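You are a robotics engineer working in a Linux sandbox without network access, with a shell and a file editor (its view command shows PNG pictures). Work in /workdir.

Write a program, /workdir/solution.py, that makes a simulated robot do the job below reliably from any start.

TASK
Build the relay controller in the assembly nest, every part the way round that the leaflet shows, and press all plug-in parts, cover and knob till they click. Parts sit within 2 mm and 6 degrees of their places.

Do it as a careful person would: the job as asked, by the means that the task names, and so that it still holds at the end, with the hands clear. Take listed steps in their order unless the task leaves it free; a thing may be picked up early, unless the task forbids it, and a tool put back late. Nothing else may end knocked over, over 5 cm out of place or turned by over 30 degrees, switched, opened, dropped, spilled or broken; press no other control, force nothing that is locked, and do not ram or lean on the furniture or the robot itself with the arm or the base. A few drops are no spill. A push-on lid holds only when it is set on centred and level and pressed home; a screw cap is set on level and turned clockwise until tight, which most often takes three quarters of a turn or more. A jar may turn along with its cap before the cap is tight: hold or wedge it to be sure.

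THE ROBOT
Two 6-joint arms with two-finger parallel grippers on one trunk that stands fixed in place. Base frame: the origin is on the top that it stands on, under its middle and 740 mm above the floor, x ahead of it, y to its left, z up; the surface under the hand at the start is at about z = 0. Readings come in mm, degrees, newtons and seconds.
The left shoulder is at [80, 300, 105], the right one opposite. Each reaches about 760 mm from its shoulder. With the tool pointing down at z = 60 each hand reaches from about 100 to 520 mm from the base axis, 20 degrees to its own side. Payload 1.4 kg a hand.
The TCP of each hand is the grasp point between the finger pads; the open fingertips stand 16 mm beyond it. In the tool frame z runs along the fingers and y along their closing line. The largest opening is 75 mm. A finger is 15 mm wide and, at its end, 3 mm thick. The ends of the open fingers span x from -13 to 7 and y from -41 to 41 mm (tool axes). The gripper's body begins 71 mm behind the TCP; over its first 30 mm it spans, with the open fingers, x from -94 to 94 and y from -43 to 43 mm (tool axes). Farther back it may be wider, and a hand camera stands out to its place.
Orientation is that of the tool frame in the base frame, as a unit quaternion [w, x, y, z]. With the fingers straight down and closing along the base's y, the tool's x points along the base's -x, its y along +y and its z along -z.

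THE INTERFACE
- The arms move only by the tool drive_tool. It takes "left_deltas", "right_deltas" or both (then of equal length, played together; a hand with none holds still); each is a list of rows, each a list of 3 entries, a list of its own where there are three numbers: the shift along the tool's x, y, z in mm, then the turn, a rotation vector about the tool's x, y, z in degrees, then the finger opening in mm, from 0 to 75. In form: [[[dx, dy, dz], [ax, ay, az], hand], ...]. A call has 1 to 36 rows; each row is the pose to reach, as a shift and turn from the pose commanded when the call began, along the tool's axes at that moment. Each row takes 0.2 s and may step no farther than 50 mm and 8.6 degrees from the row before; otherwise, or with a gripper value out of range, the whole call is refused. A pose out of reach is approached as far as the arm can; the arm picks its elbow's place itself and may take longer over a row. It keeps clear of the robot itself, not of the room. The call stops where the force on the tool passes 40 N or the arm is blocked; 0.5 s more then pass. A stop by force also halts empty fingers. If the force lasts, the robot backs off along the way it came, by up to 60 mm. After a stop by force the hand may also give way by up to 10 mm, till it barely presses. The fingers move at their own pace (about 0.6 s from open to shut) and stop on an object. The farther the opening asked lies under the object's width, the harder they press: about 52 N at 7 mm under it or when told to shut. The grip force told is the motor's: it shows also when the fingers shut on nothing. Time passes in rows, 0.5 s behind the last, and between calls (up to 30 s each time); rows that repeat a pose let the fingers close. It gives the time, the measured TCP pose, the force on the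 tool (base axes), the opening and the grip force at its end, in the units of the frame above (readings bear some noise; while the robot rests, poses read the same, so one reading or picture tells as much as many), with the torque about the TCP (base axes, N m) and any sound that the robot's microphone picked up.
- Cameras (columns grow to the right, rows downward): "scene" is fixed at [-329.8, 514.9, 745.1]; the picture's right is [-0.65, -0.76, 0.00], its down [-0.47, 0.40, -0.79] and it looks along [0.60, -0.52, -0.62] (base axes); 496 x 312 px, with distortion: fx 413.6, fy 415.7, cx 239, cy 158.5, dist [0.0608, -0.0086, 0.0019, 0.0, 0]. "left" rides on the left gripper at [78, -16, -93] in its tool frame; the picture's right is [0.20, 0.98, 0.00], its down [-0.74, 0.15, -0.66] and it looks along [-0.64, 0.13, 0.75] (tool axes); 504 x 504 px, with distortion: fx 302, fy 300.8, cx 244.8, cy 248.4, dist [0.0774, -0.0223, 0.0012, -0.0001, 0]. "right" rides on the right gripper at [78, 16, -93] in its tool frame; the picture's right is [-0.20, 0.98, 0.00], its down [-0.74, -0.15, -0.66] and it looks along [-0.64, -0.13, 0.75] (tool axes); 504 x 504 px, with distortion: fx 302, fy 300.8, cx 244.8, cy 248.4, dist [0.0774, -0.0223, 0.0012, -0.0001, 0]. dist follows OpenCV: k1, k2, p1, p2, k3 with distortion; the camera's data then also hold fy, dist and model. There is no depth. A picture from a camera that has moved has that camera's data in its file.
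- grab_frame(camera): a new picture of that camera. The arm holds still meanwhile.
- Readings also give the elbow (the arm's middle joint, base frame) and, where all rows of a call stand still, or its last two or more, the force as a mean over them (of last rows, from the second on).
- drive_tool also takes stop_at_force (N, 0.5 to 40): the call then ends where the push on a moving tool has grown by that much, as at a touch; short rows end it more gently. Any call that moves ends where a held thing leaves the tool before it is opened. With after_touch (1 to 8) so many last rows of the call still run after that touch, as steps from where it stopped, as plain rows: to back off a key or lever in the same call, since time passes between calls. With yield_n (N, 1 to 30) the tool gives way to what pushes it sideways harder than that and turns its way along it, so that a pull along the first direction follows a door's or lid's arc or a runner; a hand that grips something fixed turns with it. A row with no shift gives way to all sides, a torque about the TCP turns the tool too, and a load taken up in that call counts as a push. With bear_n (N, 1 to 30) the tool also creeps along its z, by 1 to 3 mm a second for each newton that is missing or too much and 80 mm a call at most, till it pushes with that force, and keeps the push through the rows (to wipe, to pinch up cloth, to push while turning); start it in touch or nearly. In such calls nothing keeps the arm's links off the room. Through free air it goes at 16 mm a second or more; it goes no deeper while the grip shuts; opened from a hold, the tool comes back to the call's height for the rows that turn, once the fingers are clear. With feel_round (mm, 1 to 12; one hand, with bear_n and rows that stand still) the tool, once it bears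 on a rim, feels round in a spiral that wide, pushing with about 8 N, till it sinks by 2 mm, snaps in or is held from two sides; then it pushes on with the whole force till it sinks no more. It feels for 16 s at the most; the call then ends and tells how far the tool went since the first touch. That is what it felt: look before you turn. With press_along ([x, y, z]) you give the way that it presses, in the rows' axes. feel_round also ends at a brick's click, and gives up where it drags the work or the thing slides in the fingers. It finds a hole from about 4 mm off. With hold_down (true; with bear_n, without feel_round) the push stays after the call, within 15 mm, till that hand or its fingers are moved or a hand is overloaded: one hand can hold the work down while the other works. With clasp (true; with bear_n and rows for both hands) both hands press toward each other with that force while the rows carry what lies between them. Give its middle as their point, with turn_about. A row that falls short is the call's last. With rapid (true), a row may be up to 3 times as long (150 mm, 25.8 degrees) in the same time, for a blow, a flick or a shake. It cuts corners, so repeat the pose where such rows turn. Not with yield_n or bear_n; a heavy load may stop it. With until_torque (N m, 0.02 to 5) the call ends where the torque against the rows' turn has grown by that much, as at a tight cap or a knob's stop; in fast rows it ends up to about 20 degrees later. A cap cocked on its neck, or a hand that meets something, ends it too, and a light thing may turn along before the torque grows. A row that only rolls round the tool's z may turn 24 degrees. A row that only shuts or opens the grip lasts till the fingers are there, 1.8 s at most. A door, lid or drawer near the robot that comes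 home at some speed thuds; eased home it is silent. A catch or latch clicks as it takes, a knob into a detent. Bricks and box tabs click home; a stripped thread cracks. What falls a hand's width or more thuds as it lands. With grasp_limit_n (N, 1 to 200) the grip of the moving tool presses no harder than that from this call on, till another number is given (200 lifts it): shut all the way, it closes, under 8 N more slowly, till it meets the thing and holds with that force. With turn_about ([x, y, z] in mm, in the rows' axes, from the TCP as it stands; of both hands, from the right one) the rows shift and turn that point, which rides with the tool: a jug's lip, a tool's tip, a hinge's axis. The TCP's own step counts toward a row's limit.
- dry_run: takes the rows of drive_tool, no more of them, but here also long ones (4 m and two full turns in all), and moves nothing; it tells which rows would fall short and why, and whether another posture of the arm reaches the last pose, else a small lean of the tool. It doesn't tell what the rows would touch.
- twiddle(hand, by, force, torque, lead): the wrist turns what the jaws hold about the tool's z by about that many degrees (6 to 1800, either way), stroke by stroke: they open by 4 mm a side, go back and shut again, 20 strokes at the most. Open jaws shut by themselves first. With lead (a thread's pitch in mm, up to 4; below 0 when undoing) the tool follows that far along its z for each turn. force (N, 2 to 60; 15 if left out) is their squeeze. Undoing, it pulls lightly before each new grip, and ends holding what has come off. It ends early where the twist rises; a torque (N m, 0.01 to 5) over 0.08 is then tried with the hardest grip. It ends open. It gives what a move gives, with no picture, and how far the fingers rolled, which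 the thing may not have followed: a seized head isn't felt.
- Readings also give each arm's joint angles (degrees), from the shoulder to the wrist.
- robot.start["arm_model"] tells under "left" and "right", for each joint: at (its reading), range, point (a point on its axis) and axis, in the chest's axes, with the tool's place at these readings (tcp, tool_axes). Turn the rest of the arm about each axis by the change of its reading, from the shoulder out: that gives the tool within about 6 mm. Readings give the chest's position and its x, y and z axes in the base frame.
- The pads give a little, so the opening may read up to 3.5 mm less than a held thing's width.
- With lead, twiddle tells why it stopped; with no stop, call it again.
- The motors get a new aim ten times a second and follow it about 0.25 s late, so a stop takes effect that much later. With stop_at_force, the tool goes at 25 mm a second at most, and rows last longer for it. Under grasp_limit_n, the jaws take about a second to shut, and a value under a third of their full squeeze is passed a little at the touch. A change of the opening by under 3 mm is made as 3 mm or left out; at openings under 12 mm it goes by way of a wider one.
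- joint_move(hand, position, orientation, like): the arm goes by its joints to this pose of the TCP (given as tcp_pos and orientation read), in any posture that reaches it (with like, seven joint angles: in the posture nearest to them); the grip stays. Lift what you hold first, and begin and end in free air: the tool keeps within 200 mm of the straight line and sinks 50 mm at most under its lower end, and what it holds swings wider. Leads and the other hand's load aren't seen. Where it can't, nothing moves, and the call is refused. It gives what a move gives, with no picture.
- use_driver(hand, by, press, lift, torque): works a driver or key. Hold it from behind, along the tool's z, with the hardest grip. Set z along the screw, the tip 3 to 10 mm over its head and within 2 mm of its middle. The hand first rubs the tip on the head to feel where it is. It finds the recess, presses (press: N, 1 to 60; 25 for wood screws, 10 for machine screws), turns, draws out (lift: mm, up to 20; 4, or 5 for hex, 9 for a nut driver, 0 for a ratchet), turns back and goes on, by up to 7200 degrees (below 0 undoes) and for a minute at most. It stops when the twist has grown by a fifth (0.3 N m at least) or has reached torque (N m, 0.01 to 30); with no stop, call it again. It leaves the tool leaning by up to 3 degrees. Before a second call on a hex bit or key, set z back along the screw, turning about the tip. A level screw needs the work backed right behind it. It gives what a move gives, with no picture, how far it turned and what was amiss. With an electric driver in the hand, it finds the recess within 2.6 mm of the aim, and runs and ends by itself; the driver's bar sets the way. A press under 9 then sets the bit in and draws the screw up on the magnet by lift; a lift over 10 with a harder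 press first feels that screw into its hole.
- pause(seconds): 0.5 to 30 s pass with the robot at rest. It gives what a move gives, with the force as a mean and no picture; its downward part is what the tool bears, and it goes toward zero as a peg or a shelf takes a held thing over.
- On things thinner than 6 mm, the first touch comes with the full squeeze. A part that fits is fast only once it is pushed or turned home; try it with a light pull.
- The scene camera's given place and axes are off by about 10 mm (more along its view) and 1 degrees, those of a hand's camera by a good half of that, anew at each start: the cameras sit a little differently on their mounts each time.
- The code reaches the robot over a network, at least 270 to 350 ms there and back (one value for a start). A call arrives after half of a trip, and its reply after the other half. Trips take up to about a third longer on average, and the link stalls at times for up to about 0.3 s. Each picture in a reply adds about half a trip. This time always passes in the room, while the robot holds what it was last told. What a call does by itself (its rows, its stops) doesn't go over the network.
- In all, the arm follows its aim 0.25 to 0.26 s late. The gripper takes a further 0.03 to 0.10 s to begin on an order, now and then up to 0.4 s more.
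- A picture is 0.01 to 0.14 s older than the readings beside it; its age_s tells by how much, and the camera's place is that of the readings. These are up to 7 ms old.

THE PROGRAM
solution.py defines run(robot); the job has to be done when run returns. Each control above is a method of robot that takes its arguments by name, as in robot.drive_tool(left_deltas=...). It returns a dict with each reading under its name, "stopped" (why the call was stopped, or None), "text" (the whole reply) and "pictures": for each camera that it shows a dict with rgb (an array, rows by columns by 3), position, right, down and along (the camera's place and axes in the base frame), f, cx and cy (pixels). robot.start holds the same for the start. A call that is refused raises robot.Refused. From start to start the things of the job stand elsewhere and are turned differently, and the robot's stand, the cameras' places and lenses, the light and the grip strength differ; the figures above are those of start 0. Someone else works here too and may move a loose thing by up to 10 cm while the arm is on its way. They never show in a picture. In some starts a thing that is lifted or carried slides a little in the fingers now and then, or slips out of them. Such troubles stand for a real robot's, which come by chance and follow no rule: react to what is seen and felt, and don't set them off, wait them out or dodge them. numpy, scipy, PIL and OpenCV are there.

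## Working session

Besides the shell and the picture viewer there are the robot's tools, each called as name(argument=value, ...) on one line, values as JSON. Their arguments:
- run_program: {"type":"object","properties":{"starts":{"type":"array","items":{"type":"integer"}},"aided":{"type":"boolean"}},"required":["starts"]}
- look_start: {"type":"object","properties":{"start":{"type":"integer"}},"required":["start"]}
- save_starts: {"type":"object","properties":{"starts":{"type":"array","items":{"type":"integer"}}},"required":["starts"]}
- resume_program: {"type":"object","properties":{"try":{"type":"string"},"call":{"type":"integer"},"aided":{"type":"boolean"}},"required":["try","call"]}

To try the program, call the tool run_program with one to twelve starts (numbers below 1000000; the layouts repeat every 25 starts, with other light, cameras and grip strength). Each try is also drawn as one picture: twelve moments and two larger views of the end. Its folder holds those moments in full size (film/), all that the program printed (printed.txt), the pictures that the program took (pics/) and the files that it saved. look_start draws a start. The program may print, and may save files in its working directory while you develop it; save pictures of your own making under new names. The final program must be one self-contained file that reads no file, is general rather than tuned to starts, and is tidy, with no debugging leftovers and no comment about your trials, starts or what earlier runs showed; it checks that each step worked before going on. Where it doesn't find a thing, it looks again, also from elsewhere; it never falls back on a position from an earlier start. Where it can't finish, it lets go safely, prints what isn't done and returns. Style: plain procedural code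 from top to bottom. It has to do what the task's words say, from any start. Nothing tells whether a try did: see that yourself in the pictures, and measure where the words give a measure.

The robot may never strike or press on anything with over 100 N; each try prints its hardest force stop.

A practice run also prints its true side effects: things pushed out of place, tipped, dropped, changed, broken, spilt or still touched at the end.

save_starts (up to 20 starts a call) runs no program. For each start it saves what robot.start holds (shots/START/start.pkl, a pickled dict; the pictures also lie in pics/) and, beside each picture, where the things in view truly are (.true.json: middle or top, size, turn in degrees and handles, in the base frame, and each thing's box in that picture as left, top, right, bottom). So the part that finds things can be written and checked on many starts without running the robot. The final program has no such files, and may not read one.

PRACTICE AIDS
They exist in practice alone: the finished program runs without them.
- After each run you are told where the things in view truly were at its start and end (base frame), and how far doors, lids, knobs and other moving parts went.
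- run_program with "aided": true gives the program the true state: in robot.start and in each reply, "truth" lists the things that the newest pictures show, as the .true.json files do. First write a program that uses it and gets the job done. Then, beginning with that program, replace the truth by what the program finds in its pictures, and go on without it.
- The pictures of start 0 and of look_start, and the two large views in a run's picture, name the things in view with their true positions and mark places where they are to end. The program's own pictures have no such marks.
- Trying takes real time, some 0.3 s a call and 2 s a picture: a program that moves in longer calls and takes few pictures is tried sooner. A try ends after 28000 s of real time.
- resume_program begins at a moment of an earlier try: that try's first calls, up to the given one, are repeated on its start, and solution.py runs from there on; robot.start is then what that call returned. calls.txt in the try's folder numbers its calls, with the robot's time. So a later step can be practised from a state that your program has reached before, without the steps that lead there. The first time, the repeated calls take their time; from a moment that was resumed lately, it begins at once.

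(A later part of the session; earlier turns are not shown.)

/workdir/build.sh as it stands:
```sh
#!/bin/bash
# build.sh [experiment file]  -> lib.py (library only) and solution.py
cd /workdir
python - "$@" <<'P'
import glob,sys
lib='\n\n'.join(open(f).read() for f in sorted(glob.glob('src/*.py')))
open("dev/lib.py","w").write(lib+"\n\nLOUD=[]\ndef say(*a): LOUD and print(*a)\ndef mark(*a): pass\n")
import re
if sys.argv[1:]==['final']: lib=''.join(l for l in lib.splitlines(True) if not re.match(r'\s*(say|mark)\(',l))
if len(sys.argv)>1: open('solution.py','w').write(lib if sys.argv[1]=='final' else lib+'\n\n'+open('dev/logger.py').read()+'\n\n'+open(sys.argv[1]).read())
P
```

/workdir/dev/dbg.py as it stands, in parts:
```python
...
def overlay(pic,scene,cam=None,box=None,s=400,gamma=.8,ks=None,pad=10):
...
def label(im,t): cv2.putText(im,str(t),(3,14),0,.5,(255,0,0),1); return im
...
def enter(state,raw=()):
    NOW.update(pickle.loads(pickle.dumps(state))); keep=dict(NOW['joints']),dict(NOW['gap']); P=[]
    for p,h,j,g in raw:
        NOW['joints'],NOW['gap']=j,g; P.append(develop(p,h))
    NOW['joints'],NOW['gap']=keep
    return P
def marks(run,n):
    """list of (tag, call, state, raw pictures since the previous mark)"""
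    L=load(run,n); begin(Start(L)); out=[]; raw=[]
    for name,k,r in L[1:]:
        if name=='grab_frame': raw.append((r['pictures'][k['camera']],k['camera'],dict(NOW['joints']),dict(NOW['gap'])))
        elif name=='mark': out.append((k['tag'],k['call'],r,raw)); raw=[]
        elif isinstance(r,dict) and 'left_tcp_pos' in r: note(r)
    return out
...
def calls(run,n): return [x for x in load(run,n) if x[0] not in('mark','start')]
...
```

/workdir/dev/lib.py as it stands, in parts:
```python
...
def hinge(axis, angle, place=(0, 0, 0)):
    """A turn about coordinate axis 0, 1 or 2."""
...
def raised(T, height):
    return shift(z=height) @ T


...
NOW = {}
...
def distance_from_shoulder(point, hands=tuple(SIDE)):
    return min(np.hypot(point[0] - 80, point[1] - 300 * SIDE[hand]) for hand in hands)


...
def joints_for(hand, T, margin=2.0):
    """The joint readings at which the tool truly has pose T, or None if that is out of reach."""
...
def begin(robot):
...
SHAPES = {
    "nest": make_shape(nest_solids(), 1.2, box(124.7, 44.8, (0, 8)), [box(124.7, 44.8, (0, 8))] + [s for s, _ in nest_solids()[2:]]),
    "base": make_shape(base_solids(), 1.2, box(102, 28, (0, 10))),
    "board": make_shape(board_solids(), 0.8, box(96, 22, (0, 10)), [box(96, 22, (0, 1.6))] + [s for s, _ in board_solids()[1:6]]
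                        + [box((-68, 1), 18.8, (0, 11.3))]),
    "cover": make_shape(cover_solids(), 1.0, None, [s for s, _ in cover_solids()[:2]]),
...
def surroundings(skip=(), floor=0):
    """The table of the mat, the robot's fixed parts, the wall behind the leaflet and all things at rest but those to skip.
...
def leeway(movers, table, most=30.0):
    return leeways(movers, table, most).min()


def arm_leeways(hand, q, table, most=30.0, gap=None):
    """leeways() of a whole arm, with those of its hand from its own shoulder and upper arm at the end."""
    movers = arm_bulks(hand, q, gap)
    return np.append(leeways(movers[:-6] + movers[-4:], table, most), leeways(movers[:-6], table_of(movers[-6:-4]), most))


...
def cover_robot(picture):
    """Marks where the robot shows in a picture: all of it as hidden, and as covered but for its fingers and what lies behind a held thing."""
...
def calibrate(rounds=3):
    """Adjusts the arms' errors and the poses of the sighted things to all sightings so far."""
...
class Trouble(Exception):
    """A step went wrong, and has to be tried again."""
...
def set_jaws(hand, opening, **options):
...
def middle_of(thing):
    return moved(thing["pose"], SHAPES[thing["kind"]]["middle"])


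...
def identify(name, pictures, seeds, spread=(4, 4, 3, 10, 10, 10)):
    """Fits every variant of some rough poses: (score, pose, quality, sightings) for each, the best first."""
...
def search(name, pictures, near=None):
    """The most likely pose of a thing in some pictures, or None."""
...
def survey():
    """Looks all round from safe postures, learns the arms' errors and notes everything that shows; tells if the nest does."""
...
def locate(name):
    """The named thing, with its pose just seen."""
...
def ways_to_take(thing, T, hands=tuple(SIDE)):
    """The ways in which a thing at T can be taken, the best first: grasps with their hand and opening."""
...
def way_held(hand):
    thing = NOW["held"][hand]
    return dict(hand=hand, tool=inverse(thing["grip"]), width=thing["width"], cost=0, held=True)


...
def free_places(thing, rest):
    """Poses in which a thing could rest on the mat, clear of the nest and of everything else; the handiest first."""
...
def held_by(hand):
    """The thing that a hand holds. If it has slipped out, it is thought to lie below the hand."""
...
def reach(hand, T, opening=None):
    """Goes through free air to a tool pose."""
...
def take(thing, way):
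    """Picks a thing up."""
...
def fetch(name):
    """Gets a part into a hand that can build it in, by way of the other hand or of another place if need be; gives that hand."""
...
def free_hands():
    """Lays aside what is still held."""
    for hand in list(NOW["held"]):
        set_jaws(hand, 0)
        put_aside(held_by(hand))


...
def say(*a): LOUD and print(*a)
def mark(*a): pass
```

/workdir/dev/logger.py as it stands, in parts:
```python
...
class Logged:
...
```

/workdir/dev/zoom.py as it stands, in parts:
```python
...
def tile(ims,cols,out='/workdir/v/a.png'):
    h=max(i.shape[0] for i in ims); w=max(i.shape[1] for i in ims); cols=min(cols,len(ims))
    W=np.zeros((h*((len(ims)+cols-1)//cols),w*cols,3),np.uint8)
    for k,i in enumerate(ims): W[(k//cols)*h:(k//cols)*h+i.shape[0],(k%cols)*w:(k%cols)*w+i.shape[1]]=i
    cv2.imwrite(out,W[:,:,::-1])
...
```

```bash
cd /workdir; grep -n "knob" runs/025_start509/dbg.txt | head -60; cat runs/026_start509/dbg.txt | sed -n '1,200p' | grep -v "flat\|settled" | cut -c1-130 | tail -60
```

```text
579: 794  1783    knob 1 right q 0.85 lead 1442 [ 728.8 -136.9   -1.3] [-0.   -0.01  1.  ]
580: 796  1792    knob 2 right q 0.85 lead 1802 [ 729.8 -137.4   -0.6] [-0. -0.  1.]
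582: 796  1792 carry knob None None
583: 796  1792 move knob [] ('right', np.float64(68.0), array([ 20.  , -34.64,   0.  ]))
586: 804  1810    knob 1 right q 0.61 lead 551 [ 734.3 -152.7   -0.2] [ 0.22 -0.87  0.44]
587: 806  1818    knob 1 right q 0.49 lead 1146 [ 728.7 -153.4    2. ] [ 0.23 -0.89  0.39]
588: 808  1823    knob 2 right q 0.54 lead 1282 [ 728.2 -152.4    2.6] [ 0.19 -0.88  0.44]
590: 808  1823 carry knob None None
591: 808  1823 move knob [] ('right', np.float64(68.0), array([ -6.95, -39.39,   0.  ]))
594: 816  1844    knob blank 0.19
595: 818  1849    knob blank 0.28
596: 848  1923    knob blank 0.37
597: 850  1925    knob 1 right q 0.48 lead 37 [840.6 -25.9  -1.6] [-0.39 -0.21  0.9 ]
598: 862  1952    knob blank 0.40
599: 864  1960    knob blank 0.29
601: 892  2025    knob blank 0.31
602: 894  2030    knob blank 0.36
603: 894  2030 TROUBLE the knob can't be found
604: 894  2030 ## trouble knob real 2779 cpu 245
605: 906  2060    knob blank 0.30
606: 908  2066    knob blank 0.32
607: 920  2094    knob 1 left q 0.47 lead 378 [-75.7 288.3  -4.2] [-0.39  0.31  0.87]
608: 922  2102    knob blank 0.38
609: 925  2121    knob blank 0.28
611: 959  2210    knob blank 0.37
612: 961  2213    knob blank 0.32
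613: 973  2243    knob 1 left q 0.45 lead 296 [273.4 559.8   6.9] [-0.57 -0.06  0.82]
614: 975  2248    knob blank 0.35
615: 977  2253    knob 1 left q 0.43 lead 1165 [267.6 559.    7.8] [-0.64 -0.19  0.74]
616: 979  2260    knob blank 0.37
617: 981  2264    knob blank 0.39
618: 981  2264 TROUBLE the knob can't be found
619: 981  2264 ## trouble knob real 3031 cpu 294
620:1012  2338    knob blank 0.23
621:1014  2341    knob blank 0.40
622:1049  2435    knob blank 0.39
623:1051  2438    knob 1 left q 0.46 lead 172 [541.9 277.3   4.9] [-0.43 -0.08  0.9 ]
624:1053  2442    knob blank 0.40
625:1055  2446    knob blank 0.34
626:1081  2506    knob blank 0.37
627:1083  2512    knob blank 0.33
628:1095  2540    knob blank 0.32
629:1097  2549    knob blank 0.39
630:1097  2549 TROUBLE the knob can't be found
631:1097  2549 ## trouble knob real 3353 cpu 339
632:1109  2577    knob 1 left q 0.45 lead 257 [293.9 542.4   1.2] [-0.22  0.01  0.98]
633:1112  2590    knob blank 0.38
634:1114  2594    knob blank 0.39
635:1116  2598    knob blank 0.38
  58   137 MOVED teal relay [-62.  23.   0.] of [-66.  24.   0.] lean 29 up [ 1. -0. -0.]
  58   137 DONE teal relay 3
  60   144    display blank 0.38
  62   149    display 1 right q 0.72 lead 529 [ 761.7 -466.9   -3.1] [ 0.01 -0.03  1.  ]
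  64   158    display 2 right q 0.72 lead 952 [ 757.9 -467.1   -0.4] [ 0.   -0.02  1.  ]
  64   158    hook 6 11
  64   158 ## drag display 0 real 190 cpu 38
  65   163    short by 10
  68   165    sight q 0.73 [323]
  74   178    display 1 right q 0.74 lead 774 [ 714.  -508.3   -1. ] [-0.   -0.04  1.  ]
  76   183    display 2 right q 0.70 lead 1513 [ 714.6 -506.8   -1. ] [-0.01 -0.02  1.  ]
  76   183 MOVED display [-43. -41.  -0.] of [-54. -45.   0.] lean 62 up [-0. -0.  1.]
  76   183    hook 6 10
  76   183 ## drag display 1 real 212 cpu 41
  78   191    sight q 0.76 [457]
  84   205    display 1 right q 0.72 lead 1076 [ 657.8 -546.5    0.6] [ 0.   -0.05  1.  ]
  86   209    display 2 right q 0.70 lead 1776 [ 657.  -547.3   -0.2] [ 0.01 -0.03  1.  ]
  86   209 MOVED display [-58. -40.   0.] of [-54. -45.   0.] lean 56 up [ 0. -0.  1.]
  86   209    hook 6 9
  86   209 ## drag display 2 real 238 cpu 44
  88   213    sight q 0.66 [374]
  94   227    display 1 right q 0.75 lead 631 [ 588.2 -576.2    4.5] [-0.   -0.66  0.75]
  96   231    display 2 right q 0.69 lead 948 [ 585.9 -577.1    7.4] [-0.   -0.65  0.76]
  96   231 MOVED display [-65. -28.   4.] of [-66. -24.   0.] lean 50 up [-0.  -0.7  0.8]
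  96   231    hook 6 5
  96   231 ## drag display 3 real 266 cpu 46
  98   236    sight q 0.58 [303]
 104   248    display 1 right q 0.76 lead 812 [ 558.  -593.3    0.7] [-0.01 -0.03  1.  ]
 106   257    display 2 right q 0.68 lead 1302 [ 557.3 -593.6    0.7] [-0.01 -0.    1.  ]
 106   257 MOVED display [-35. -19.  -4.] of [-70.   0.   0.] lean 42 up [-0. -0.  1.]
 106   257 DONE display 4
 108   263    knob 1 right q 0.85 lead 1405 [ 729.1 -133.4   -0.4] [-0.01 -0.01  1.  ]
 109   267    short by 9
 112   269    knob 2 right q 0.85 lead 1765 [ 730.2 -133.3   -0.2] [ 0.   -0.01  1.  ]
 112   269 STUCK knob
 114   280    knob 1 right q 0.85 lead 1411 [ 728.7 -133.2   -0.4] [-0.01 -0.    1.  ]
 116   284    knob 2 right q 0.85 lead 1768 [ 729.8 -133.1   -0.4] [ 0. -0.  1.]
 116   284 STUCK knob
 118   294    knob 1 right q 0.86 lead 1420 [ 729.3 -133.2   -0.7] [-0.   -0.01  1.  ]
 119   298    short by 10
 122   300    knob 2 right q 0.85 lead 1765 [ 730.7 -133.2   -0.8] [ 0.   -0.01  1.  ]
 122   300    hook 0 14
 122   300 ## drag knob 2 real 360 cpu 72
 124   309    sight q 0.00 []
 130   320    knob blank 0.23
 132   329    knob blank 0.27
 144   356    knob blank 0.36
 145   362    short by 111
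 147   364 TROUBLE the left arm was stopped on its way: None
 148   366    short by 260
 150   368 TROUBLE the left arm was stopped on its way: None
 151   370    short by 260
 153   372 TROUBLE the left arm was stopped on its way: None
 154   374    short by 260
 156   376 TROUBLE the left arm was stopped on its way: None
 157   377    short by 260
 159   379 TROUBLE the left arm was stopped on its way: None
 160   381    short by 260
 162   383 TROUBLE the left arm was stopped on its way: None
 162   383 ## end real 432 cpu 81
```

```bash
cd /workdir; sed -n 300,419p src/40_vision.py
```

```text
def likeness(pictures, shape, poses):
    """From -1 to 1: how well the colours in some pictures agree with a shape at each of several poses."""
    patches, halo = shape["patches"], shape["halo"]
    points = np.vstack([patches[:, :3], halo[:, :3]]).T.astype(np.float32)
    paints, inner = patches[:, 6].astype(int), len(patches)
    main = np.bincount(paints).argmax()
    total, trust = np.zeros(len(poses)), np.zeros(len(poses))
    for picture in pictures:
        local = (inverse(camera_pose(picture)) @ poses).astype(np.float32)
        middle = local[:, :3, :3] @ shape["middle"] + local[:, :3, 3]
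        near = np.flatnonzero((np.abs(middle[:, :2]).max(1) < 0.85 * middle[:, 2] + shape["radius"]) & (middle[:, 2] > 20))
        R = local[near, :3, :3]
        seen = (R @ points).transpose(0, 2, 1) + local[near, None, :3, 3]
        pixels = (project(picture, seen) + 0.5).astype(np.int32)
        column, row = pixels[..., 0].clip(0, 503), pixels[..., 1].clip(0, 503)
        shown = (column == pixels[..., 0]) & (row == pixels[..., 1]) & (seen[..., 2] > 15) & ~picture["hidden"][row, column]
        eye = unit(-(middle[near, None] @ R)[:, 0])
        facing = np.clip(eye @ patches[:, 3:6].T * 2.5 - 0.25, 0, 1)
        edge = (eye @ halo[:, 3:6].T) * (eye @ halo[:, 6:].T) < 0
        odds = picture["odds"]
        inside = odds[row[:, :inner], column[:, :inner], paints] / 127.5 - 1
        outside = (picture["ground"][row[:, inner:], column[:, inner:]] - odds[row[:, inner:], column[:, inner:], main].astype(float)) / 255
        score, share = 0, 1
        for value, weight, known, part in [(inside, facing, shown[:, :inner], 0.6), (outside, edge, shown[:, inner:], 0.4)]:
            score = score + part * (value * weight * known).sum(1) / ((weight * known).sum(1) + 1e-6)
            share = share * (weight * known).sum(1) / (weight.sum(1) + 1e-6)
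        total[near] += score * share * (2 + score) ** 2
        trust[near] += share * (2 + score) ** 2
    return total / np.maximum(trust + 0.6, 5.0)


def support(spots, kind):
    """The height of what a thing would lie on at some spots: the nest, the tray or the mat."""
    heights = np.zeros(len(spots))
    for thing in [NOW["things"][name] for name in ("nest", "tray") if name in NOW["things"] and name != kind]:
        inside = (SHAPES[thing["kind"]]["half"] - np.abs(moved(inverse(thing["pose"]), spots[:, :3])))[:, :2].min(1)
        heights += np.clip(0.5 + inside / 20, 0, 1) * 2 * SHAPES[thing["kind"]]["half"][2]
    return heights


def hunt(pictures, kind, near=None, slack=(4, 4), tries=3000, keep=30, telltale=None):
    """Likely poses of a thing that is at rest, the best first, with their likeness.

    near is a (place, radius) to search in; slack lets the height and the tilt differ, in mm and degrees.
    The search starts from the patches of a telltale paint.
    """
    shape, chance, usual = SHAPES[kind], NOW["chance"], 2 if kind in TOPPLERS else 1
    paint = PAINTS.index(telltale or TELLTALE[kind])
    odd = chance.random(tries) < 0.4
    rests = np.array(RESTS[kind])[np.where(odd, chance.integers(len(RESTS[kind]), size=tries), chance.integers(usual, size=tries))]
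    marks = shape["patches"][shape["patches"][:, 6] == paint][:, :3]
    marks = (rests[:, :3, :3] @ marks[chance.integers(len(marks), size=tries), :, None])[..., 0] + rests[:, :3, 3]
    sights = [np.zeros((0, 7))]
    for picture in pictures:
        _, blobs, stats, _ = cv2.connectedComponentsWithStats(((picture["odds"][..., paint] > 140) & ~picture["hidden"]).astype(np.uint8))
        rows, columns = np.nonzero(blobs)
        area = stats[blobs[rows, columns], cv2.CC_STAT_AREA]
        pick = chance.permutation(np.flatnonzero(area > 5))[:20000]
        if len(pick):
            camera = camera_pose(picture)
            directions = rays(picture, np.column_stack([columns[pick], rows[pick]])) @ camera[:3, :3].T
            sights.append(np.column_stack([np.tile(camera[:3, 3], (len(pick), 1)), directions, area[pick] ** -0.6 * len(area) / len(pick)]))
    sights = np.vstack(sights)
    ground = sights[:, :2] + sights[:, 3:5] * (marks[:, 2].mean() - sights[:, 2:3]) / np.minimum(sights[:, 5:6], -1e-3)
    centre, radius = near or ((350, 0), 900)
    sights = sights[np.linalg.norm(ground - centre[:2], axis=1) < radius + shape["radius"]]
    if not len(sights):
        return []
    sights = sights[chance.choice(len(sights), tries, p=sights[:, 6] / sights[:, 6].sum())]
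    states = np.zeros((tries, 6))
    for _ in range(2):
        spots = sights[:, :3] + sights[:, 3:6] * (marks[:, 2:] + states[:, 2:3] - sights[:, 2:3]) / sights[:, 5:6]
        states[:, 2] = support(spots, kind)
    middles = rests[:, :3, :3] @ shape["middle"] + rests[:, :3, 3]
    states[:, 5] = chance.uniform(-np.pi, np.pi, tries)
    states[:, :2] = (spots + Rotation.from_rotvec(states[:, 3:]).apply(middles - marks))[:, :2]

    def rate(states, rests):
        poses = np.tile(np.eye(4), (len(states), 1, 1))
        poses[:, :3, :3] = Rotation.from_euler("xyz", states[:, 3:]).as_matrix() @ rests[:, :3, :3]
        poses[:, :3, 3] = states[:, :3] - poses[:, :3, :3] @ shape["middle"]
        poses[:, 2, 3] += rests[:, 2, :3] @ shape["middle"] + rests[:, 2, 3]
        strain = ((states[:, 2] - support(states, kind)) / slack[0]) ** 2 + (np.degrees(states[:, 3:5]) ** 2).sum(1) / slack[1] ** 2
        strain += 3 * (np.abs(rests[:, 2, 0]) < 0.5) if kind in TOPPLERS else 6 * (rests[:, 2, 2] < 0.5)
        return poses, likeness(pictures, shape, poses) - 0.02 * strain - (np.linalg.norm(states[:, :2] - centre[:2], axis=1) > radius)

    best = np.argsort(-rate(states, rests)[1])[:keep]
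    states, rests = states[best], rests[best]
    stride = 2.5 + 0.04 * shape["radius"]
    scale = np.array([stride, stride, slack[0] / 2, *np.radians([slack[1] / 2] * 2), 1.2 * stride / shape["radius"]])
    for size in (1.5, 1, 0.7, 0.5, 0.3):
        tried = states[:, None] + chance.normal(size=(len(states), 20, 6)) * scale * size * (np.arange(20) > 0)[:, None]
        poses, scores = rate(tried.reshape(-1, 6), np.repeat(rests, 20, 0))
        best = scores.reshape(-1, 20).argmax(1) + 20 * np.arange(len(states))
        states, poses, scores = tried.reshape(-1, 6)[best], poses[best], scores[best]
    likely = []
    for k in np.argsort(-scores):
        if all(mm > 0.3 * shape["radius"] or degrees > 25 for mm, degrees in (apart(poses[k], T) for T, _ in likely)):
            likely.append((poses[k], scores[k]))
    return likely


TELLTALE = {"nest": "dark", "base": "grey", "board": "blue", "cover": "blue", "yellow relay": "yellow", "teal relay": "teal",
            "fuse": "red", "orange plug": "orange", "green plug": "green", "display": "pcb", "knob": "pale", "tray": "pink",
            "bin": "dark", "leaflet": "pale"}
TOPPLERS = ("yellow relay", "teal relay", "fuse", "orange plug", "green plug")

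# The poses in which each kind of thing can rest on the mat, the usual ones first. The topplers can't stand on their pins.
FACES = [hinge(0, np.radians(angle)) for angle in (0, 90, 180, 270)] + [pitched(-90), pitched(90)]
RESTS = {kind: [raised(T, -moved(T, shape["corners"])[:, 2].min())
                for T in (FACES[::-1] if kind in TOPPLERS else FACES if kind in ("knob", "display") else FACES[:1])]
         for kind, shape in SHAPES.items()}
for each in SHAPES.values():
    add_patches(each)
SHAPES["leaflet"].update(
    patches=np.array([(x, -96.5 + 0.5075 * z, z, 0, -0.89, 0.45, PAINTS.index("pale")) for z in (3, 9, 20, 45) for x in np.linspace(-205, 205, 21)]),
    halo=np.array([(x, y, 0, 0, 0, 1, 0, 0, -1) for x, y in [*itertools.product(np.linspace(-205, 205, 15), (-102, -115)),
                                                           *itertools.product((-230, -217, 217, 230), (-98, -92, -86, -80))]]))
```

```bash
cd /workdir/dev; export OMP_NUM_THREADS=1; python - <<'E'
from dbg import *
M=marks(26,509)
print([(m[0],m[1],len(m[3])) for m in M])
tag,c,st,raw=M[-1]
st0=M[-2][2]
P=enter(st0,raw)
for p in P: cover_robot(p) if 'robot' not in p else None
print(len(P), NOW['things'].get('knob',{}).get('pose'))
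ims=[]
k0=middle_of(NOW['things']['knob'])
for i,p in enumerate(P[:8]):
    NOW['doubt']=0
    t=time.time(); T=search('knob',[p],(k0,125)); 
    if T is not None:
        r=identify('knob',[p],[T]); print(i,'%.1fs'%(time.time()-t),T[:3,3].round(),T[:3,2].round(2),[(round(x[0]),round(x[2],2),x[1][:3,2].round(1).tolist()) for x in r[:3]])
        ims.append(label(overlay(p,[(SHAPES['knob'],r[0][1])],s=250,pad=25),i))
    else: print(i,None); ims.append(label(cv2.resize(p['rgb'],(250,250)),i))
cv2.imwrite('../v/a.png',tile(ims,4)[...,::-1])
E
```

```text
[('survey', 20, 12), ('drag teal relay 0', 24, 2), ('drag teal relay 1', 34, 3), ('drag teal relay 2', 46, 3), ('drag display 0', 64, 6), ('drag display 1', 76, 3), ('drag display 2', 86, 3), ('drag display 3', 96, 3), ('drag knob 2', 122, 9), ('end', 162, 9)]
9 [[   0.1    -1.     -0.    729.74]
 [   1.      0.1    -0.   -133.53]
 [   0.     -0.      1.      0.03]
 [   0.      0.      0.      1.  ]]
0 None
1 0.2s [ 638. -210.    6.] [ 0.93  0.35 -0.11] [(257, np.float64(0.82), [-1.0, -0.3, 0.1]), (257, np.float64(0.5), [0.3, -0.9, -0.1]), (244, np.float64(0.8), [1.0, 0.3, -0.1])]
2 None
3 None
4 None
5 None
6 None
7 NoneTraceback (most recent call last):
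  File "<stdin>", line 18, in <module>
TypeError: 'NoneType' object is not subscriptable
```

```bash
cd /workdir/dev; export OMP_NUM_THREADS=1; cat zoom.py | head -30; python - <<'E'
from dbg import *
M=marks(26,509)
tag,c,st,raw=M[-1]
st0=M[-2][2]
P=enter(st0,raw)
ims=[]
k0=middle_of(NOW['things']['knob'])
for i,p in enumerate(P[:6]):
    NOW['doubt']=0
    t=time.time(); T=search('knob',[p],(k0,125)); 
    ims.append(label(cv2.resize(p['rgb'],(400,400)),i))
    if T is not None:
        r=identify('knob',[p],[T]); 
        ims.append(label(cv2.resize(overlay(p,[(SHAPES['knob'],r[0][1])],s=400,pad=25),(400,400)),i))
ims+= [np.zeros_like(ims[0])]*(8-len(ims))
cv2.imwrite('../v/a.png',np.vstack([np.hstack(ims[:4]),np.hstack(ims[4:8])])[...,::-1])
E
```

```text
import sys,cv2,numpy as np
def zoom(img,box,s=5,gamma=1.0,grid=10):
    x0,y0,x1,y1=box
    M=np.array([[1/s,0,x0-0.5+0.5/s],[0,1/s,y0-0.5+0.5/s]])
    im=cv2.warpAffine(img,M,(int((x1-x0)*s),int((y1-y0)*s)),flags=cv2.INTER_CUBIC|cv2.WARP_INVERSE_MAP)
    im=(255*(im/255.0)**gamma).astype(np.uint8)
    if grid:
        for x in range(-(-x0//grid)*grid,x1,grid):
            X=int((x-x0+0.5)*s); cv2.line(im,(X,0),(X,6),(255,0,255),1)
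            if x%(2*grid)==0: cv2.putText(im,str(x),(X-12,18),0,0.4,(255,0,255),1)
        for y in range(-(-y0//grid)*grid,y1,grid):
            Y=int((y-y0+0.5)*s); cv2.line(im,(0,Y),(6,Y),(255,0,255),1)
            if y%(2*grid)==0: cv2.putText(im,str(y),(8,Y+4),0,0.4,(255,0,255),1)
    return im
def tile(ims,cols,out='/workdir/v/a.png'):
    h=max(i.shape[0] for i in ims); w=max(i.shape[1] for i in ims); cols=min(cols,len(ims))
    W=np.zeros((h*((len(ims)+cols-1)//cols),w*cols,3),np.uint8)
    for k,i in enumerate(ims): W[(k//cols)*h:(k//cols)*h+i.shape[0],(k%cols)*w:(k%cols)*w+i.shape[1]]=i
    cv2.imwrite(out,W[:,:,::-1])
def log(run):
    import pickle,glob
    return pickle.load(open(glob.glob(f'/workdir/runs/{run:03d}_*/log.pkl')[0],'rb'))
def pics(run):
    out={}
    for i,(n,k,r) in enumerate(log(run)):
        if 'left_tcp_pos' in r: last=r
        if n=='grab_frame': out[i]=dict(r['pictures'][k['camera']],hand=k['camera'],reply=last,truth=r.get('truth'))
    return out
def load(run,start):
    import pickle
```

View /workdir/v/a.png

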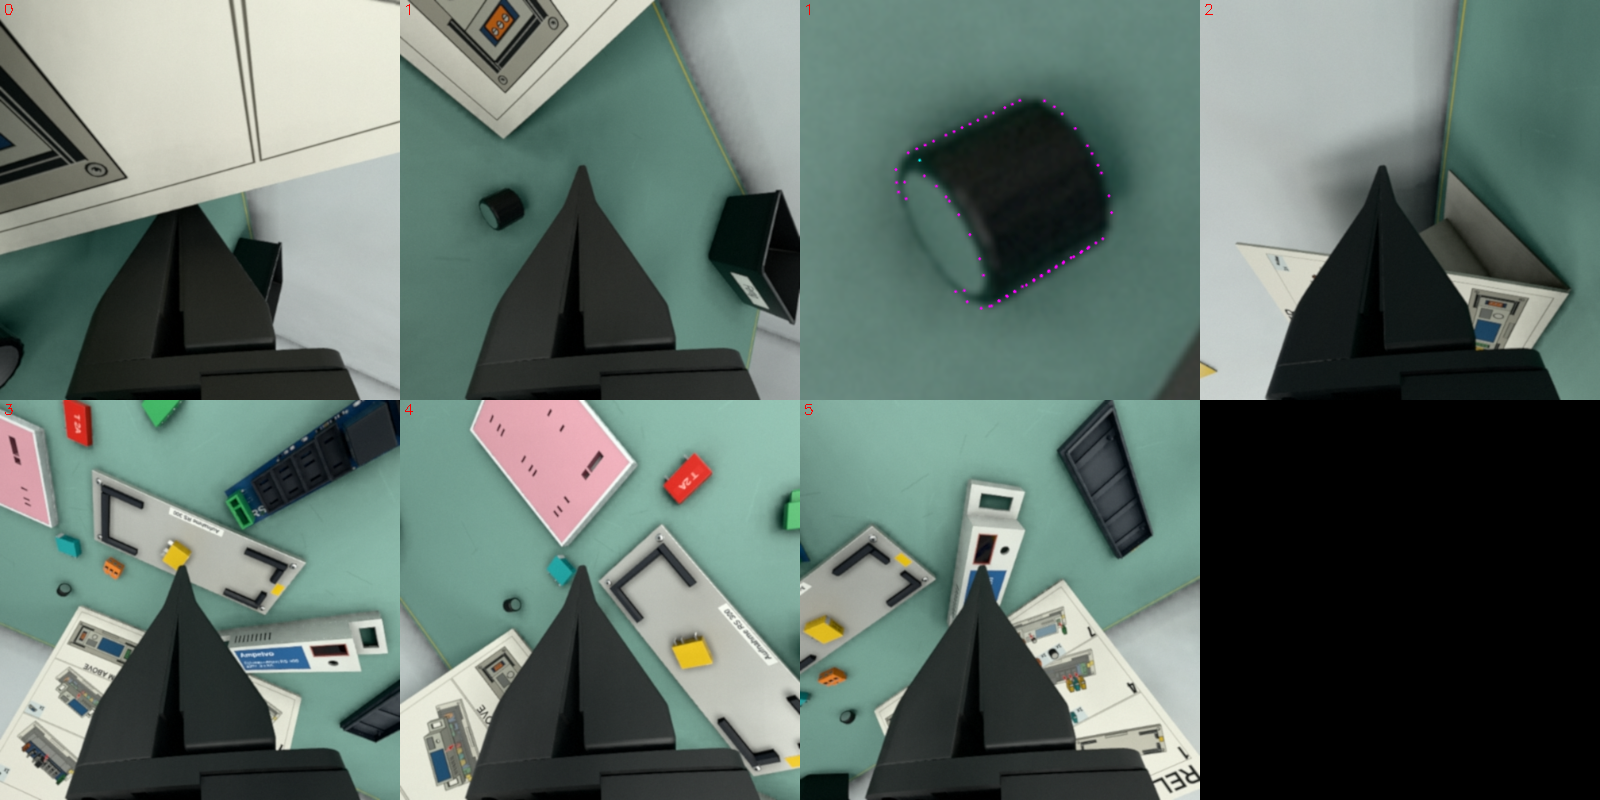

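```bash
cd /workdir; grep -H "slipped out" runs/02[0-5]_*/dbg.txt | sed 's/runs\///; s/\/dbg.txt//' | cut -c1-110; echo; grep -h "TROUBLE" runs/02[45]_*/dbg.txt | sed 's/^ *[0-9]* *[0-9]* //' | cut -c1-70 | sort | uniq -c | sort -rn
```

```text
020_start101:  39    76 TROUBLE the base slipped out of the fingers
021_start203:  92   197 TROUBLE the second yellow relay slipped out of the fingers
022_start305:  53   114 TROUBLE the fuse slipped out of the fingers
024_start409:  89   193 TROUBLE the board slipped out of the fingers
025_start509: 143   290 TROUBLE the yellow relay slipped out of the fingers
025_start509: 752  1692 TROUBLE the cover slipped out of the fingers
025_start517: 527  1054 TROUBLE the cover slipped out of the fingers

      8 TROUBLE the knob isn't where it was
      7 TROUBLE the fingers missed the base
      5 TROUBLE the cover can't be found
      3 TROUBLE the teal relay can't be brought to its seat
      3 TROUBLE the knob can't be found
      2 TROUBLE the knob can't be moved
      2 TROUBLE the green plug doesn't go in
      2 TROUBLE the cover slipped out of the fingers
      2 TROUBLE the cover can't be brought to its seat
      2 TROUBLE the board isn't where it was
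      1 TROUBLE there is no clear way for the left arm
      1 TROUBLE the yellow relay slipped out of the fingers
      1 TROUBLE the teal relay can't be found
      1 TROUBLE the right arm was stopped on its way: stopped in row 6 (right 
      1 TROUBLE the right arm was stopped on its way: stopped in row 27 (right
      1 TROUBLE the right arm was stopped on its way: None
      1 TROUBLE the right arm can't reach that far
      1 TROUBLE the left arm was stopped on its way: stopped in row 6 (left ha
      1 TROUBLE the green plug isn't where it was
      1 TROUBLE the board slipped out of the fingers
      1 TROUBLE the base doesn't go in
```

```bash
cd /workdir/dev; python - <<'E'
from dbg import *
for run,n,c in [(20,101,39),(21,203,92),(22,305,53),(24,409,89),(25,509,143),(25,509,752),(25,517,527)]:
    L=calls(run,n)
    for i in range(c-6,c+1):
        name,k,r=L[i-1]
        if isinstance(r,dict) and r.get('stopped') or isinstance(r,dict) and name=='drive_tool' and min(r['left_finger_gap'],r['right_finger_gap'])<3 and i>=c-1:
            h='left' if 'left_deltas' in k else 'right'
            q=r[h+'_orientation']; R=Rotation.from_quat([*q[1:],q[0]]).as_matrix()
            print(run,n,i,h,r[h+'_tcp_pos'],'lean %d'%np.degrees(np.arccos(-R[2,2])),len(k[h+'_deltas']),str(r.get('stopped'))[:100],r.get('heard'))
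E
```

```text
20 101 36 left [187.2, 50.6, 144.0] lean 2 27 stopped in row 6 (left hand): the held thing left the tool; the commanded pose is now the measured o None
20 101 39 left [187.2, 50.8, 144.0] lean 2 1 None None
21 203 89 left [279.8, 217.6, 44.6] lean 16 18 stopped in row 18 (left hand): the held thing left the tool; the commanded pose is now the measured  thud
21 203 92 left [279.9, 217.9, 44.8] lean 16 1 None None
22 305 51 left [298.3, 284.4, 50.7] lean 16 3 stopped in row 3 (left hand): the held thing left the tool; the commanded pose is now the measured o None
24 409 87 right [226.4, -217.3, 53.2] lean 5 3 stopped in row 3 (right hand): the held thing left the tool; the commanded pose is now the measured  None
25 509 140 right [368.4, -140.6, 75.3] lean 5 27 stopped in row 27 (right hand): the held thing left the tool; the commanded pose is now the measured None
25 509 143 right [368.3, -140.5, 75.3] lean 5 1 None None
25 509 749 right [335.4, -22.2, 115.7] lean 4 25 stopped in row 6 (right hand): the held thing left the tool; the commanded pose is now the measured  None
25 509 752 right [335.1, -22.3, 115.4] lean 4 1 None None
25 517 524 left [536.3, 183.2, 92.5] lean 47 17 stopped in row 6 (left hand): the held thing left the tool; the commanded pose is now the measured o None
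25 517 527 left [536.4, 183.8, 92.5] lean 47 1 None None
```

```bash
cd /workdir; cat > exp/drop.py <<'E'
def drop(name,lean,height):
    th=locate(name); ways=ways_to_take(th,th['pose'])
    if not ways: raise Trouble('no way')
    take(th,ways[0]); hand=ways[0]['hand']; way=way_held(hand); th=NOW['held'][hand]
    turn=hinge(0,np.radians(lean))
    for T in free_places(th,raised(turn,height)):
        tool=T@way['tool']; q=joints_for(hand,tool,4)
        if q is not None and arm_leeways(hand,q,surroundings([th])).min()>20 and leeway([(SHAPES[th['kind']]['bulk'],raised(T,-height))],surroundings([th],-100),50)>35:
            reach(hand,tool); set_jaws(hand,th['width']+15); set_jaws(hand,0)
            try: held_by(hand)
            except Trouble: pass
            return
    raise Trouble('no place to drop')
def run(robot):
    robot=Logged(robot); begin(robot); survey()
    for name,lean,height in [('knob',65,50),('display',55,70),('cover',25,100),('board',25,100),('base',25,110)]:
        try:
            NOW['doubt']=0
            if name in NOW['things'] and distance_from_shoulder(middle_of(NOW['things'][name]))>560: continue
            drop(name,lean,height); mark('dropped '+name)
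        except Trouble as t:
            say('NO DROP',name,t)
            try: free_hands()
            except Trouble: pass
            continue
        for attempt in range(3):
            try:
                NOW['doubt']=12*attempt; calibrate(); free_hands()
                hand=fetch(name); say('RECOVERED',name,attempt); mark('held '+name); free_hands(); break
            except (Trouble,robot.Refused) as t: say('TROUBLE',t); mark('trouble '+name)
            if NOW['reply']['t']>1300: break
        if NOW['reply']['t']>1300: break
    mark('end')
E
./build.sh exp/drop.py
```

```text
(no output)
```

run_program(starts=[501,511,519,520,522,513])

```text
start 501: the program ran to its end; ended at 892 s after 435 calls; force stops 0; side effects: none; picture: runs/027_start501/film.png
truly, at the start (base frame, mm): dark grey housing base middle [185.0, 88.0, 7.0], turned 103.0 degrees; blue main board middle [415.0, 311.0, 13.0], turned -67.0 degrees; teal plug-in relay middle [407.0, -114.0, 7.0], turned 126.0 degrees; yellow plug-in relay middle [173.0, -144.0, 7.0], turned 173.0 degrees; red fuse carrier middle [317.0, -268.0, 5.0], turned -72.0 degrees; green terminal plug middle [242.0, -269.0, 7.0], turned 77.0 degrees; orange terminal plug middle [491.0, -123.0, 7.0], turned 33.0 degrees; small display board middle [469.0, -204.0, 18.0], turned -98.0 degrees; pale grey housing cover middle [207.0, 366.0, 20.0], turned -95.0 degrees; black knob middle [400.0, 55.0, 8.0], turned -98.0 degrees; foam kit tray middle [300.0, -140.0, 7.0], turned -90.0 degrees; controller leaflet middle [618.0, 150.0, 133.0], turned -89.0 degrees; finished goods bin middle [635.0, -370.0, 30.0], turned -90.0 degrees
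truly, at the end (base frame, mm): dark grey housing base middle [197.0, 29.0, 7.0], turned 83.0 degrees; blue main board middle [407.0, 292.0, 13.0], turned 111.0 degrees; yellow plug-in relay middle [436.0, 4.0, 7.0], turned 46.0 degrees; teal plug-in relay middle [407.0, -114.0, 7.0], turned 126.0 degrees; yellow plug-in relay middle [173.0, -144.0, 7.0], turned 173.0 degrees; red fuse carrier middle [317.0, -268.0, 5.0], turned -72.0 degrees; green terminal plug middle [242.0, -269.0, 7.0], turned 77.0 degrees; orange terminal plug middle [491.0, -123.0, 7.0], turned 33.0 degrees; small display board middle [301.0, 353.0, 18.0], turned 40.0 degrees; pale grey housing cover middle [299.0, 438.0, 20.0], turned -141.0 degrees; black knob middle [425.0, 99.0, 8.0], turned -11.0 degrees; foam kit tray middle [300.0, -140.0, 7.0], turned -90.0 degrees; controller leaflet middle [618.0, 150.0, 133.0], turned -89.0 degrees

start 511: the program ran to its end; ended at 1056 s after 480 calls; force stops 0; side effects: none; picture: runs/027_start511/film.png
truly, at the start (base frame, mm): dark grey housing base middle [166.0, 37.0, 7.0], turned -114.0 degrees; blue main board middle [288.0, 227.0, 13.0], turned -85.0 degrees; yellow plug-in relay middle [532.0, -452.0, 7.0], turned 25.0 degrees; teal plug-in relay middle [432.0, -484.0, 7.0], turned -96.0 degrees; yellow plug-in relay middle [398.0, -368.0, 7.0], turned -12.0 degrees; red fuse carrier middle [201.0, -197.0, 5.0], turned 126.0 degrees; green terminal plug middle [220.0, -122.0, 7.0], turned -43.0 degrees; orange terminal plug middle [98.0, -115.0, 7.0], turned -68.0 degrees; small display board middle [423.0, -269.0, 18.0], turned -145.0 degrees; pale grey housing cover middle [456.0, 218.0, 20.0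], turned -92.0 degrees; black knob middle [417.0, -45.0, 8.0], turned -46.0 degrees; foam kit tray middle [300.0, -340.0, 7.0], turned -90.0 degrees; controller leaflet middle [609.0, -29.0, 133.0], turned -91.0 degrees; finished goods bin middle [635.0, -570.0, 30.0], turned -90.0 degrees
truly, at the end (base frame, mm): dark grey housing base middle [166.0, 37.0, 7.0], turned -114.0 degrees; blue main board middle [354.0, 129.0, 13.0], turned -23.0 degrees; yellow plug-in relay middle [532.0, -452.0, 7.0], turned 25.0 degrees; teal plug-in relay middle [432.0, -484.0, 7.0], turned -96.0 degrees; yellow plug-in relay middle [398.0, -368.0, 7.0], turned -12.0 degrees; red fuse carrier middle [201.0, -197.0, 5.0], turned 126.0 degrees; green terminal plug middle [220.0, -122.0, 7.0], turned -43.0 degrees; orange terminal plug middle [98.0, -115.0, 7.0], turned -68.0 degrees; small display board middle [496.0, -138.0, 18.0], turned -106.0 degrees; pale grey housing cover middle [399.0, 320.0, 20.0], turned 82.0 degrees; black knob middle [412.0, -37.0, 8.0], turned 110.0 degrees; foam kit tray middle [300.0, -340.0, 7.0], turned -90.0 degrees; controller leaflet middle [609.0, -29.0, 133.0], turned -91.0 degrees

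start 519: the program ran to its end; ended at 361 s after 177 calls; force stops 0; side effects: none; picture: runs/027_start519/film.png
truly, at the start (base frame, mm): dark grey housing base middle [169.0, 77.0, 7.0], turned 88.0 degrees; blue main board middle [327.0, 427.0, 13.0], turned -65.0 degrees; yellow plug-in relay middle [421.0, 234.0, 7.0], turned 60.0 degrees; teal plug-in relay middle [243.0, 91.0, 10.0], turned -180.0 degrees; yellow plug-in relay middle [392.0, 101.0, 7.0], turned -13.0 degrees; red fuse carrier middle [360.0, -299.0, 5.0], turned 38.0 degrees; green terminal plug middle [466.0, -157.0, 7.0], turned -56.0 degrees; orange terminal plug middle [255.0, -341.0, 7.0], turned 135.0 degrees; small display board middle [491.0, -232.0, 18.0], turned 40.0 degrees; pale grey housing cover middle [445.0, 451.0, 20.0], turned 97.0 degrees; black knob middle [205.0, -126.0, 8.0], turned -136.0 degrees; foam kit tray middle [300.0, -140.0, 7.0], turned -90.0 degrees; controller leaflet middle [588.0, 109.0, 133.0], turned -91.0 degrees; finished goods bin middle [635.0, -370.0, 30.0], turned -90.0 degrees
truly, at the end (base frame, mm): dark grey housing base middle [194.0, -122.0, 7.0], turned 88.0 degrees; blue main board middle [329.0, 427.0, 13.0], turned 121.0 degrees; yellow plug-in relay middle [421.0, 234.0, 7.0], turned 60.0 degrees; teal plug-in relay middle [243.0, 91.0, 10.0], turned -180.0 degrees; yellow plug-in relay middle [392.0, 101.0, 7.0], turned -13.0 degrees; red fuse carrier middle [360.0, -299.0, 5.0], turned 38.0 degrees; orange terminal plug middle [255.0, -341.0, 7.0], turned 135.0 degrees; small display board middle [210.0, 343.0, 18.0], turned -4.0 degrees; pale grey housing cover middle [454.0, -39.0, 19.0],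 turned -87.0 degrees; foam kit tray middle [300.0, -140.0, 7.0], turned -90.0 degrees; controller leaflet middle [588.0, 109.0, 133.0], turned -91.0 degrees

start 520: the program ran to its end; ended at 897 s after 441 calls; force stops 0; side effects: none; picture: runs/027_start520/film.png
truly, at the start (base frame, mm): dark grey housing base middle [178.0, 241.0, 7.0], turned -79.0 degrees; blue main board middle [338.0, 288.0, 13.0], turned -90.0 degrees; yellow plug-in relay middle [572.0, -299.0, 7.0], turned -69.0 degrees; teal plug-in relay middle [456.0, 63.0, 7.0], turned 58.0 degrees; yellow plug-in relay middle [94.0, -82.0, 7.0], turned 5.0 degrees; red fuse carrier middle [92.0, -146.0, 5.0], turned 103.0 degrees; green terminal plug middle [437.0, -168.0, 7.0], turned 133.0 degrees; orange terminal plug middle [150.0, -243.0, 7.0], turned 85.0 degrees; small display board middle [152.0, 17.0, 18.0], turned 69.0 degrees; pale grey housing cover middle [455.0, 220.0, 20.0], turned 89.0 degrees; black knob middle [343.0, -111.0, 8.0], turned 95.0 degrees; foam kit tray middle [300.0, -240.0, 7.0], turned -90.0 degrees; finished goods bin middle [635.0, -470.0, 30.0], turned -90.0 degrees; controller leaflet middle [608.0, 17.0, 133.0], turned -89.0 degrees
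truly, at the end (base frame, mm): dark grey housing base middle [190.0, 213.0, 7.0], turned -115.0 degrees; blue main board middle [344.0, 387.0, 13.0], turned -96.0 degrees; yellow plug-in relay middle [572.0, -299.0, 7.0], turned -69.0 degrees; yellow plug-in relay middle [94.0, -82.0, 7.0], turned 5.0 degrees; red fuse carrier middle [92.0, -146.0, 5.0], turned 103.0 degrees; green terminal plug middle [437.0, -168.0, 7.0], turned 133.0 degrees; orange terminal plug middle [150.0, -243.0, 7.0], turned 85.0 degrees; small display board middle [163.0, 20.0, 12.0], turned 16.0 degrees; pale grey housing cover middle [430.0, 223.0, 20.0], turned 86.0 degrees; foam kit tray middle [300.0, -240.0, 7.0], turned -90.0 degrees

start 522: the program ran to its end; ended at 575 s after 277 calls; force stops 0; side effects: none; picture: runs/027_start522/film.png
truly, at the start (base frame, mm): dark grey housing base middle [149.0, 143.0, 7.0], turned 170.0 degrees; blue main board middle [350.0, 210.0, 13.0], turned -90.0 degrees; yellow plug-in relay middle [512.0, -471.0, 7.0], turned -48.0 degrees; yellow plug-in relay middle [418.0, -112.0, 7.0], turned 76.0 degrees; red fuse carrier middle [378.0, -51.0, 5.0], turned -38.0 degrees; green terminal plug middle [399.0, 6.0, 7.0], turned -2.0 degrees; orange terminal plug middle [388.0, -496.0, 7.0], turned 7.0 degrees; small display board middle [417.0, -394.0, 18.0], turned -166.0 degrees; pale grey housing cover middle [495.0, 267.0, 20.0], turned -131.0 degrees; black knob middle [216.0, -142.0, 8.0], turned 37.0 degrees; foam kit tray middle [300.0, -340.0, 7.0], turned -90.0 degrees; controller leaflet middle [602.0, -113.0, 133.0], turned -88.0 degrees; finished goods bin middle [635.0, -570.0, 30.0], turned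 -90.0 degrees
truly, at the end (base frame, mm): dark grey housing base middle [326.0, 126.0, 7.0], turned 165.0 degrees; blue main board middle [377.0, 194.0, 13.0], turned -14.0 degrees; yellow plug-in relay middle [512.0, -471.0, 7.0], turned -48.0 degrees; red fuse carrier middle [378.0, -51.0, 5.0], turned -38.0 degrees; green terminal plug middle [399.0, 6.0, 7.0], turned -2.0 degrees; orange terminal plug middle [388.0, -496.0, 7.0], turned 7.0 degrees; small display board middle [185.0, -56.0, 18.0], turned -88.0 degrees; pale grey housing cover middle [245.0, 369.0, 20.0], turned 63.0 degrees; black knob middle [195.0, 16.0, 8.0], turned -142.0 degrees; foam kit tray middle [300.0, -340.0, 7.0], turned -90.0 degrees; controller leaflet middle [602.0, -113.0, 133.0], turned -88.0 degrees

start 513: the program ran to its end; ended at 1323 s after 667 calls; force stops 0; side effects: none; picture: runs/027_start513/film.png
truly, at the start (base frame, mm): dark grey housing base middle [90.0, 127.0, 7.0], turned 163.0 degrees; blue main board middle [361.0, 247.0, 13.0], turned -93.0 degrees; yellow plug-in relay middle [417.0, -346.0, 7.0], turned -132.0 degrees; teal plug-in relay middle [197.0, -304.0, 7.0], turned 28.0 degrees; yellow plug-in relay middle [453.0, -82.0, 7.0], turned 139.0 degrees; red fuse carrier middle [348.0, -67.0, 13.0], turned -20.0 degrees; green terminal plug middle [212.0, 3.0, 7.0], turned 0.0 degrees; orange terminal plug middle [440.0, -231.0, 7.0], turned -25.0 degrees; small display board middle [487.0, -453.0, 18.0], turned -86.0 degrees; pale grey housing cover middle [441.0, 197.0, 20.0], turned -86.0 degrees; black knob middle [535.0, -336.0, 8.0], turned 87.0 degrees; foam kit tray middle [300.0, -340.0, 7.0], turned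 -90.0 degrees; controller leaflet middle [606.0, -90.0, 133.0], turned -88.0 degrees; finished goods bin middle [635.0, -570.0, 30.0], turned -90.0 degrees
truly, at the end (base frame, mm): dark grey housing base middle [90.0, 127.0, 7.0], turned 163.0 degrees; blue main board middle [361.0, 247.0, 13.0], turned -93.0 degrees; yellow plug-in relay middle [417.0, -346.0, 7.0], turned -132.0 degrees; teal plug-in relay middle [197.0, -304.0, 7.0], turned 28.0 degrees; yellow plug-in relay middle [453.0, -82.0, 7.0], turned 139.0 degrees; red fuse carrier middle [348.0, -67.0, 13.0], turned -20.0 degrees; green terminal plug middle [212.0, 3.0, 7.0], turned 0.0 degrees; orange terminal plug middle [440.0, -231.0, 7.0], turned -25.0 degrees; pale grey housing cover middle [259.0, 250.0, 28.0], turned -98.0 degrees; black knob middle [406.0, -27.0, 8.0], turned -163.0 degrees; finished goods bin middle [610.0, -589.0, 30.0], turned -65.0 degrees; foam kit tray middle [300.0, -340.0, 7.0], turned -90.0 degrees; controller leaflet middle [606.0, -90.0, 133.0], turned -88.0 degrees; rework bin middle [635.0, 750.0, 30.0], turned -90.0 degrees
```

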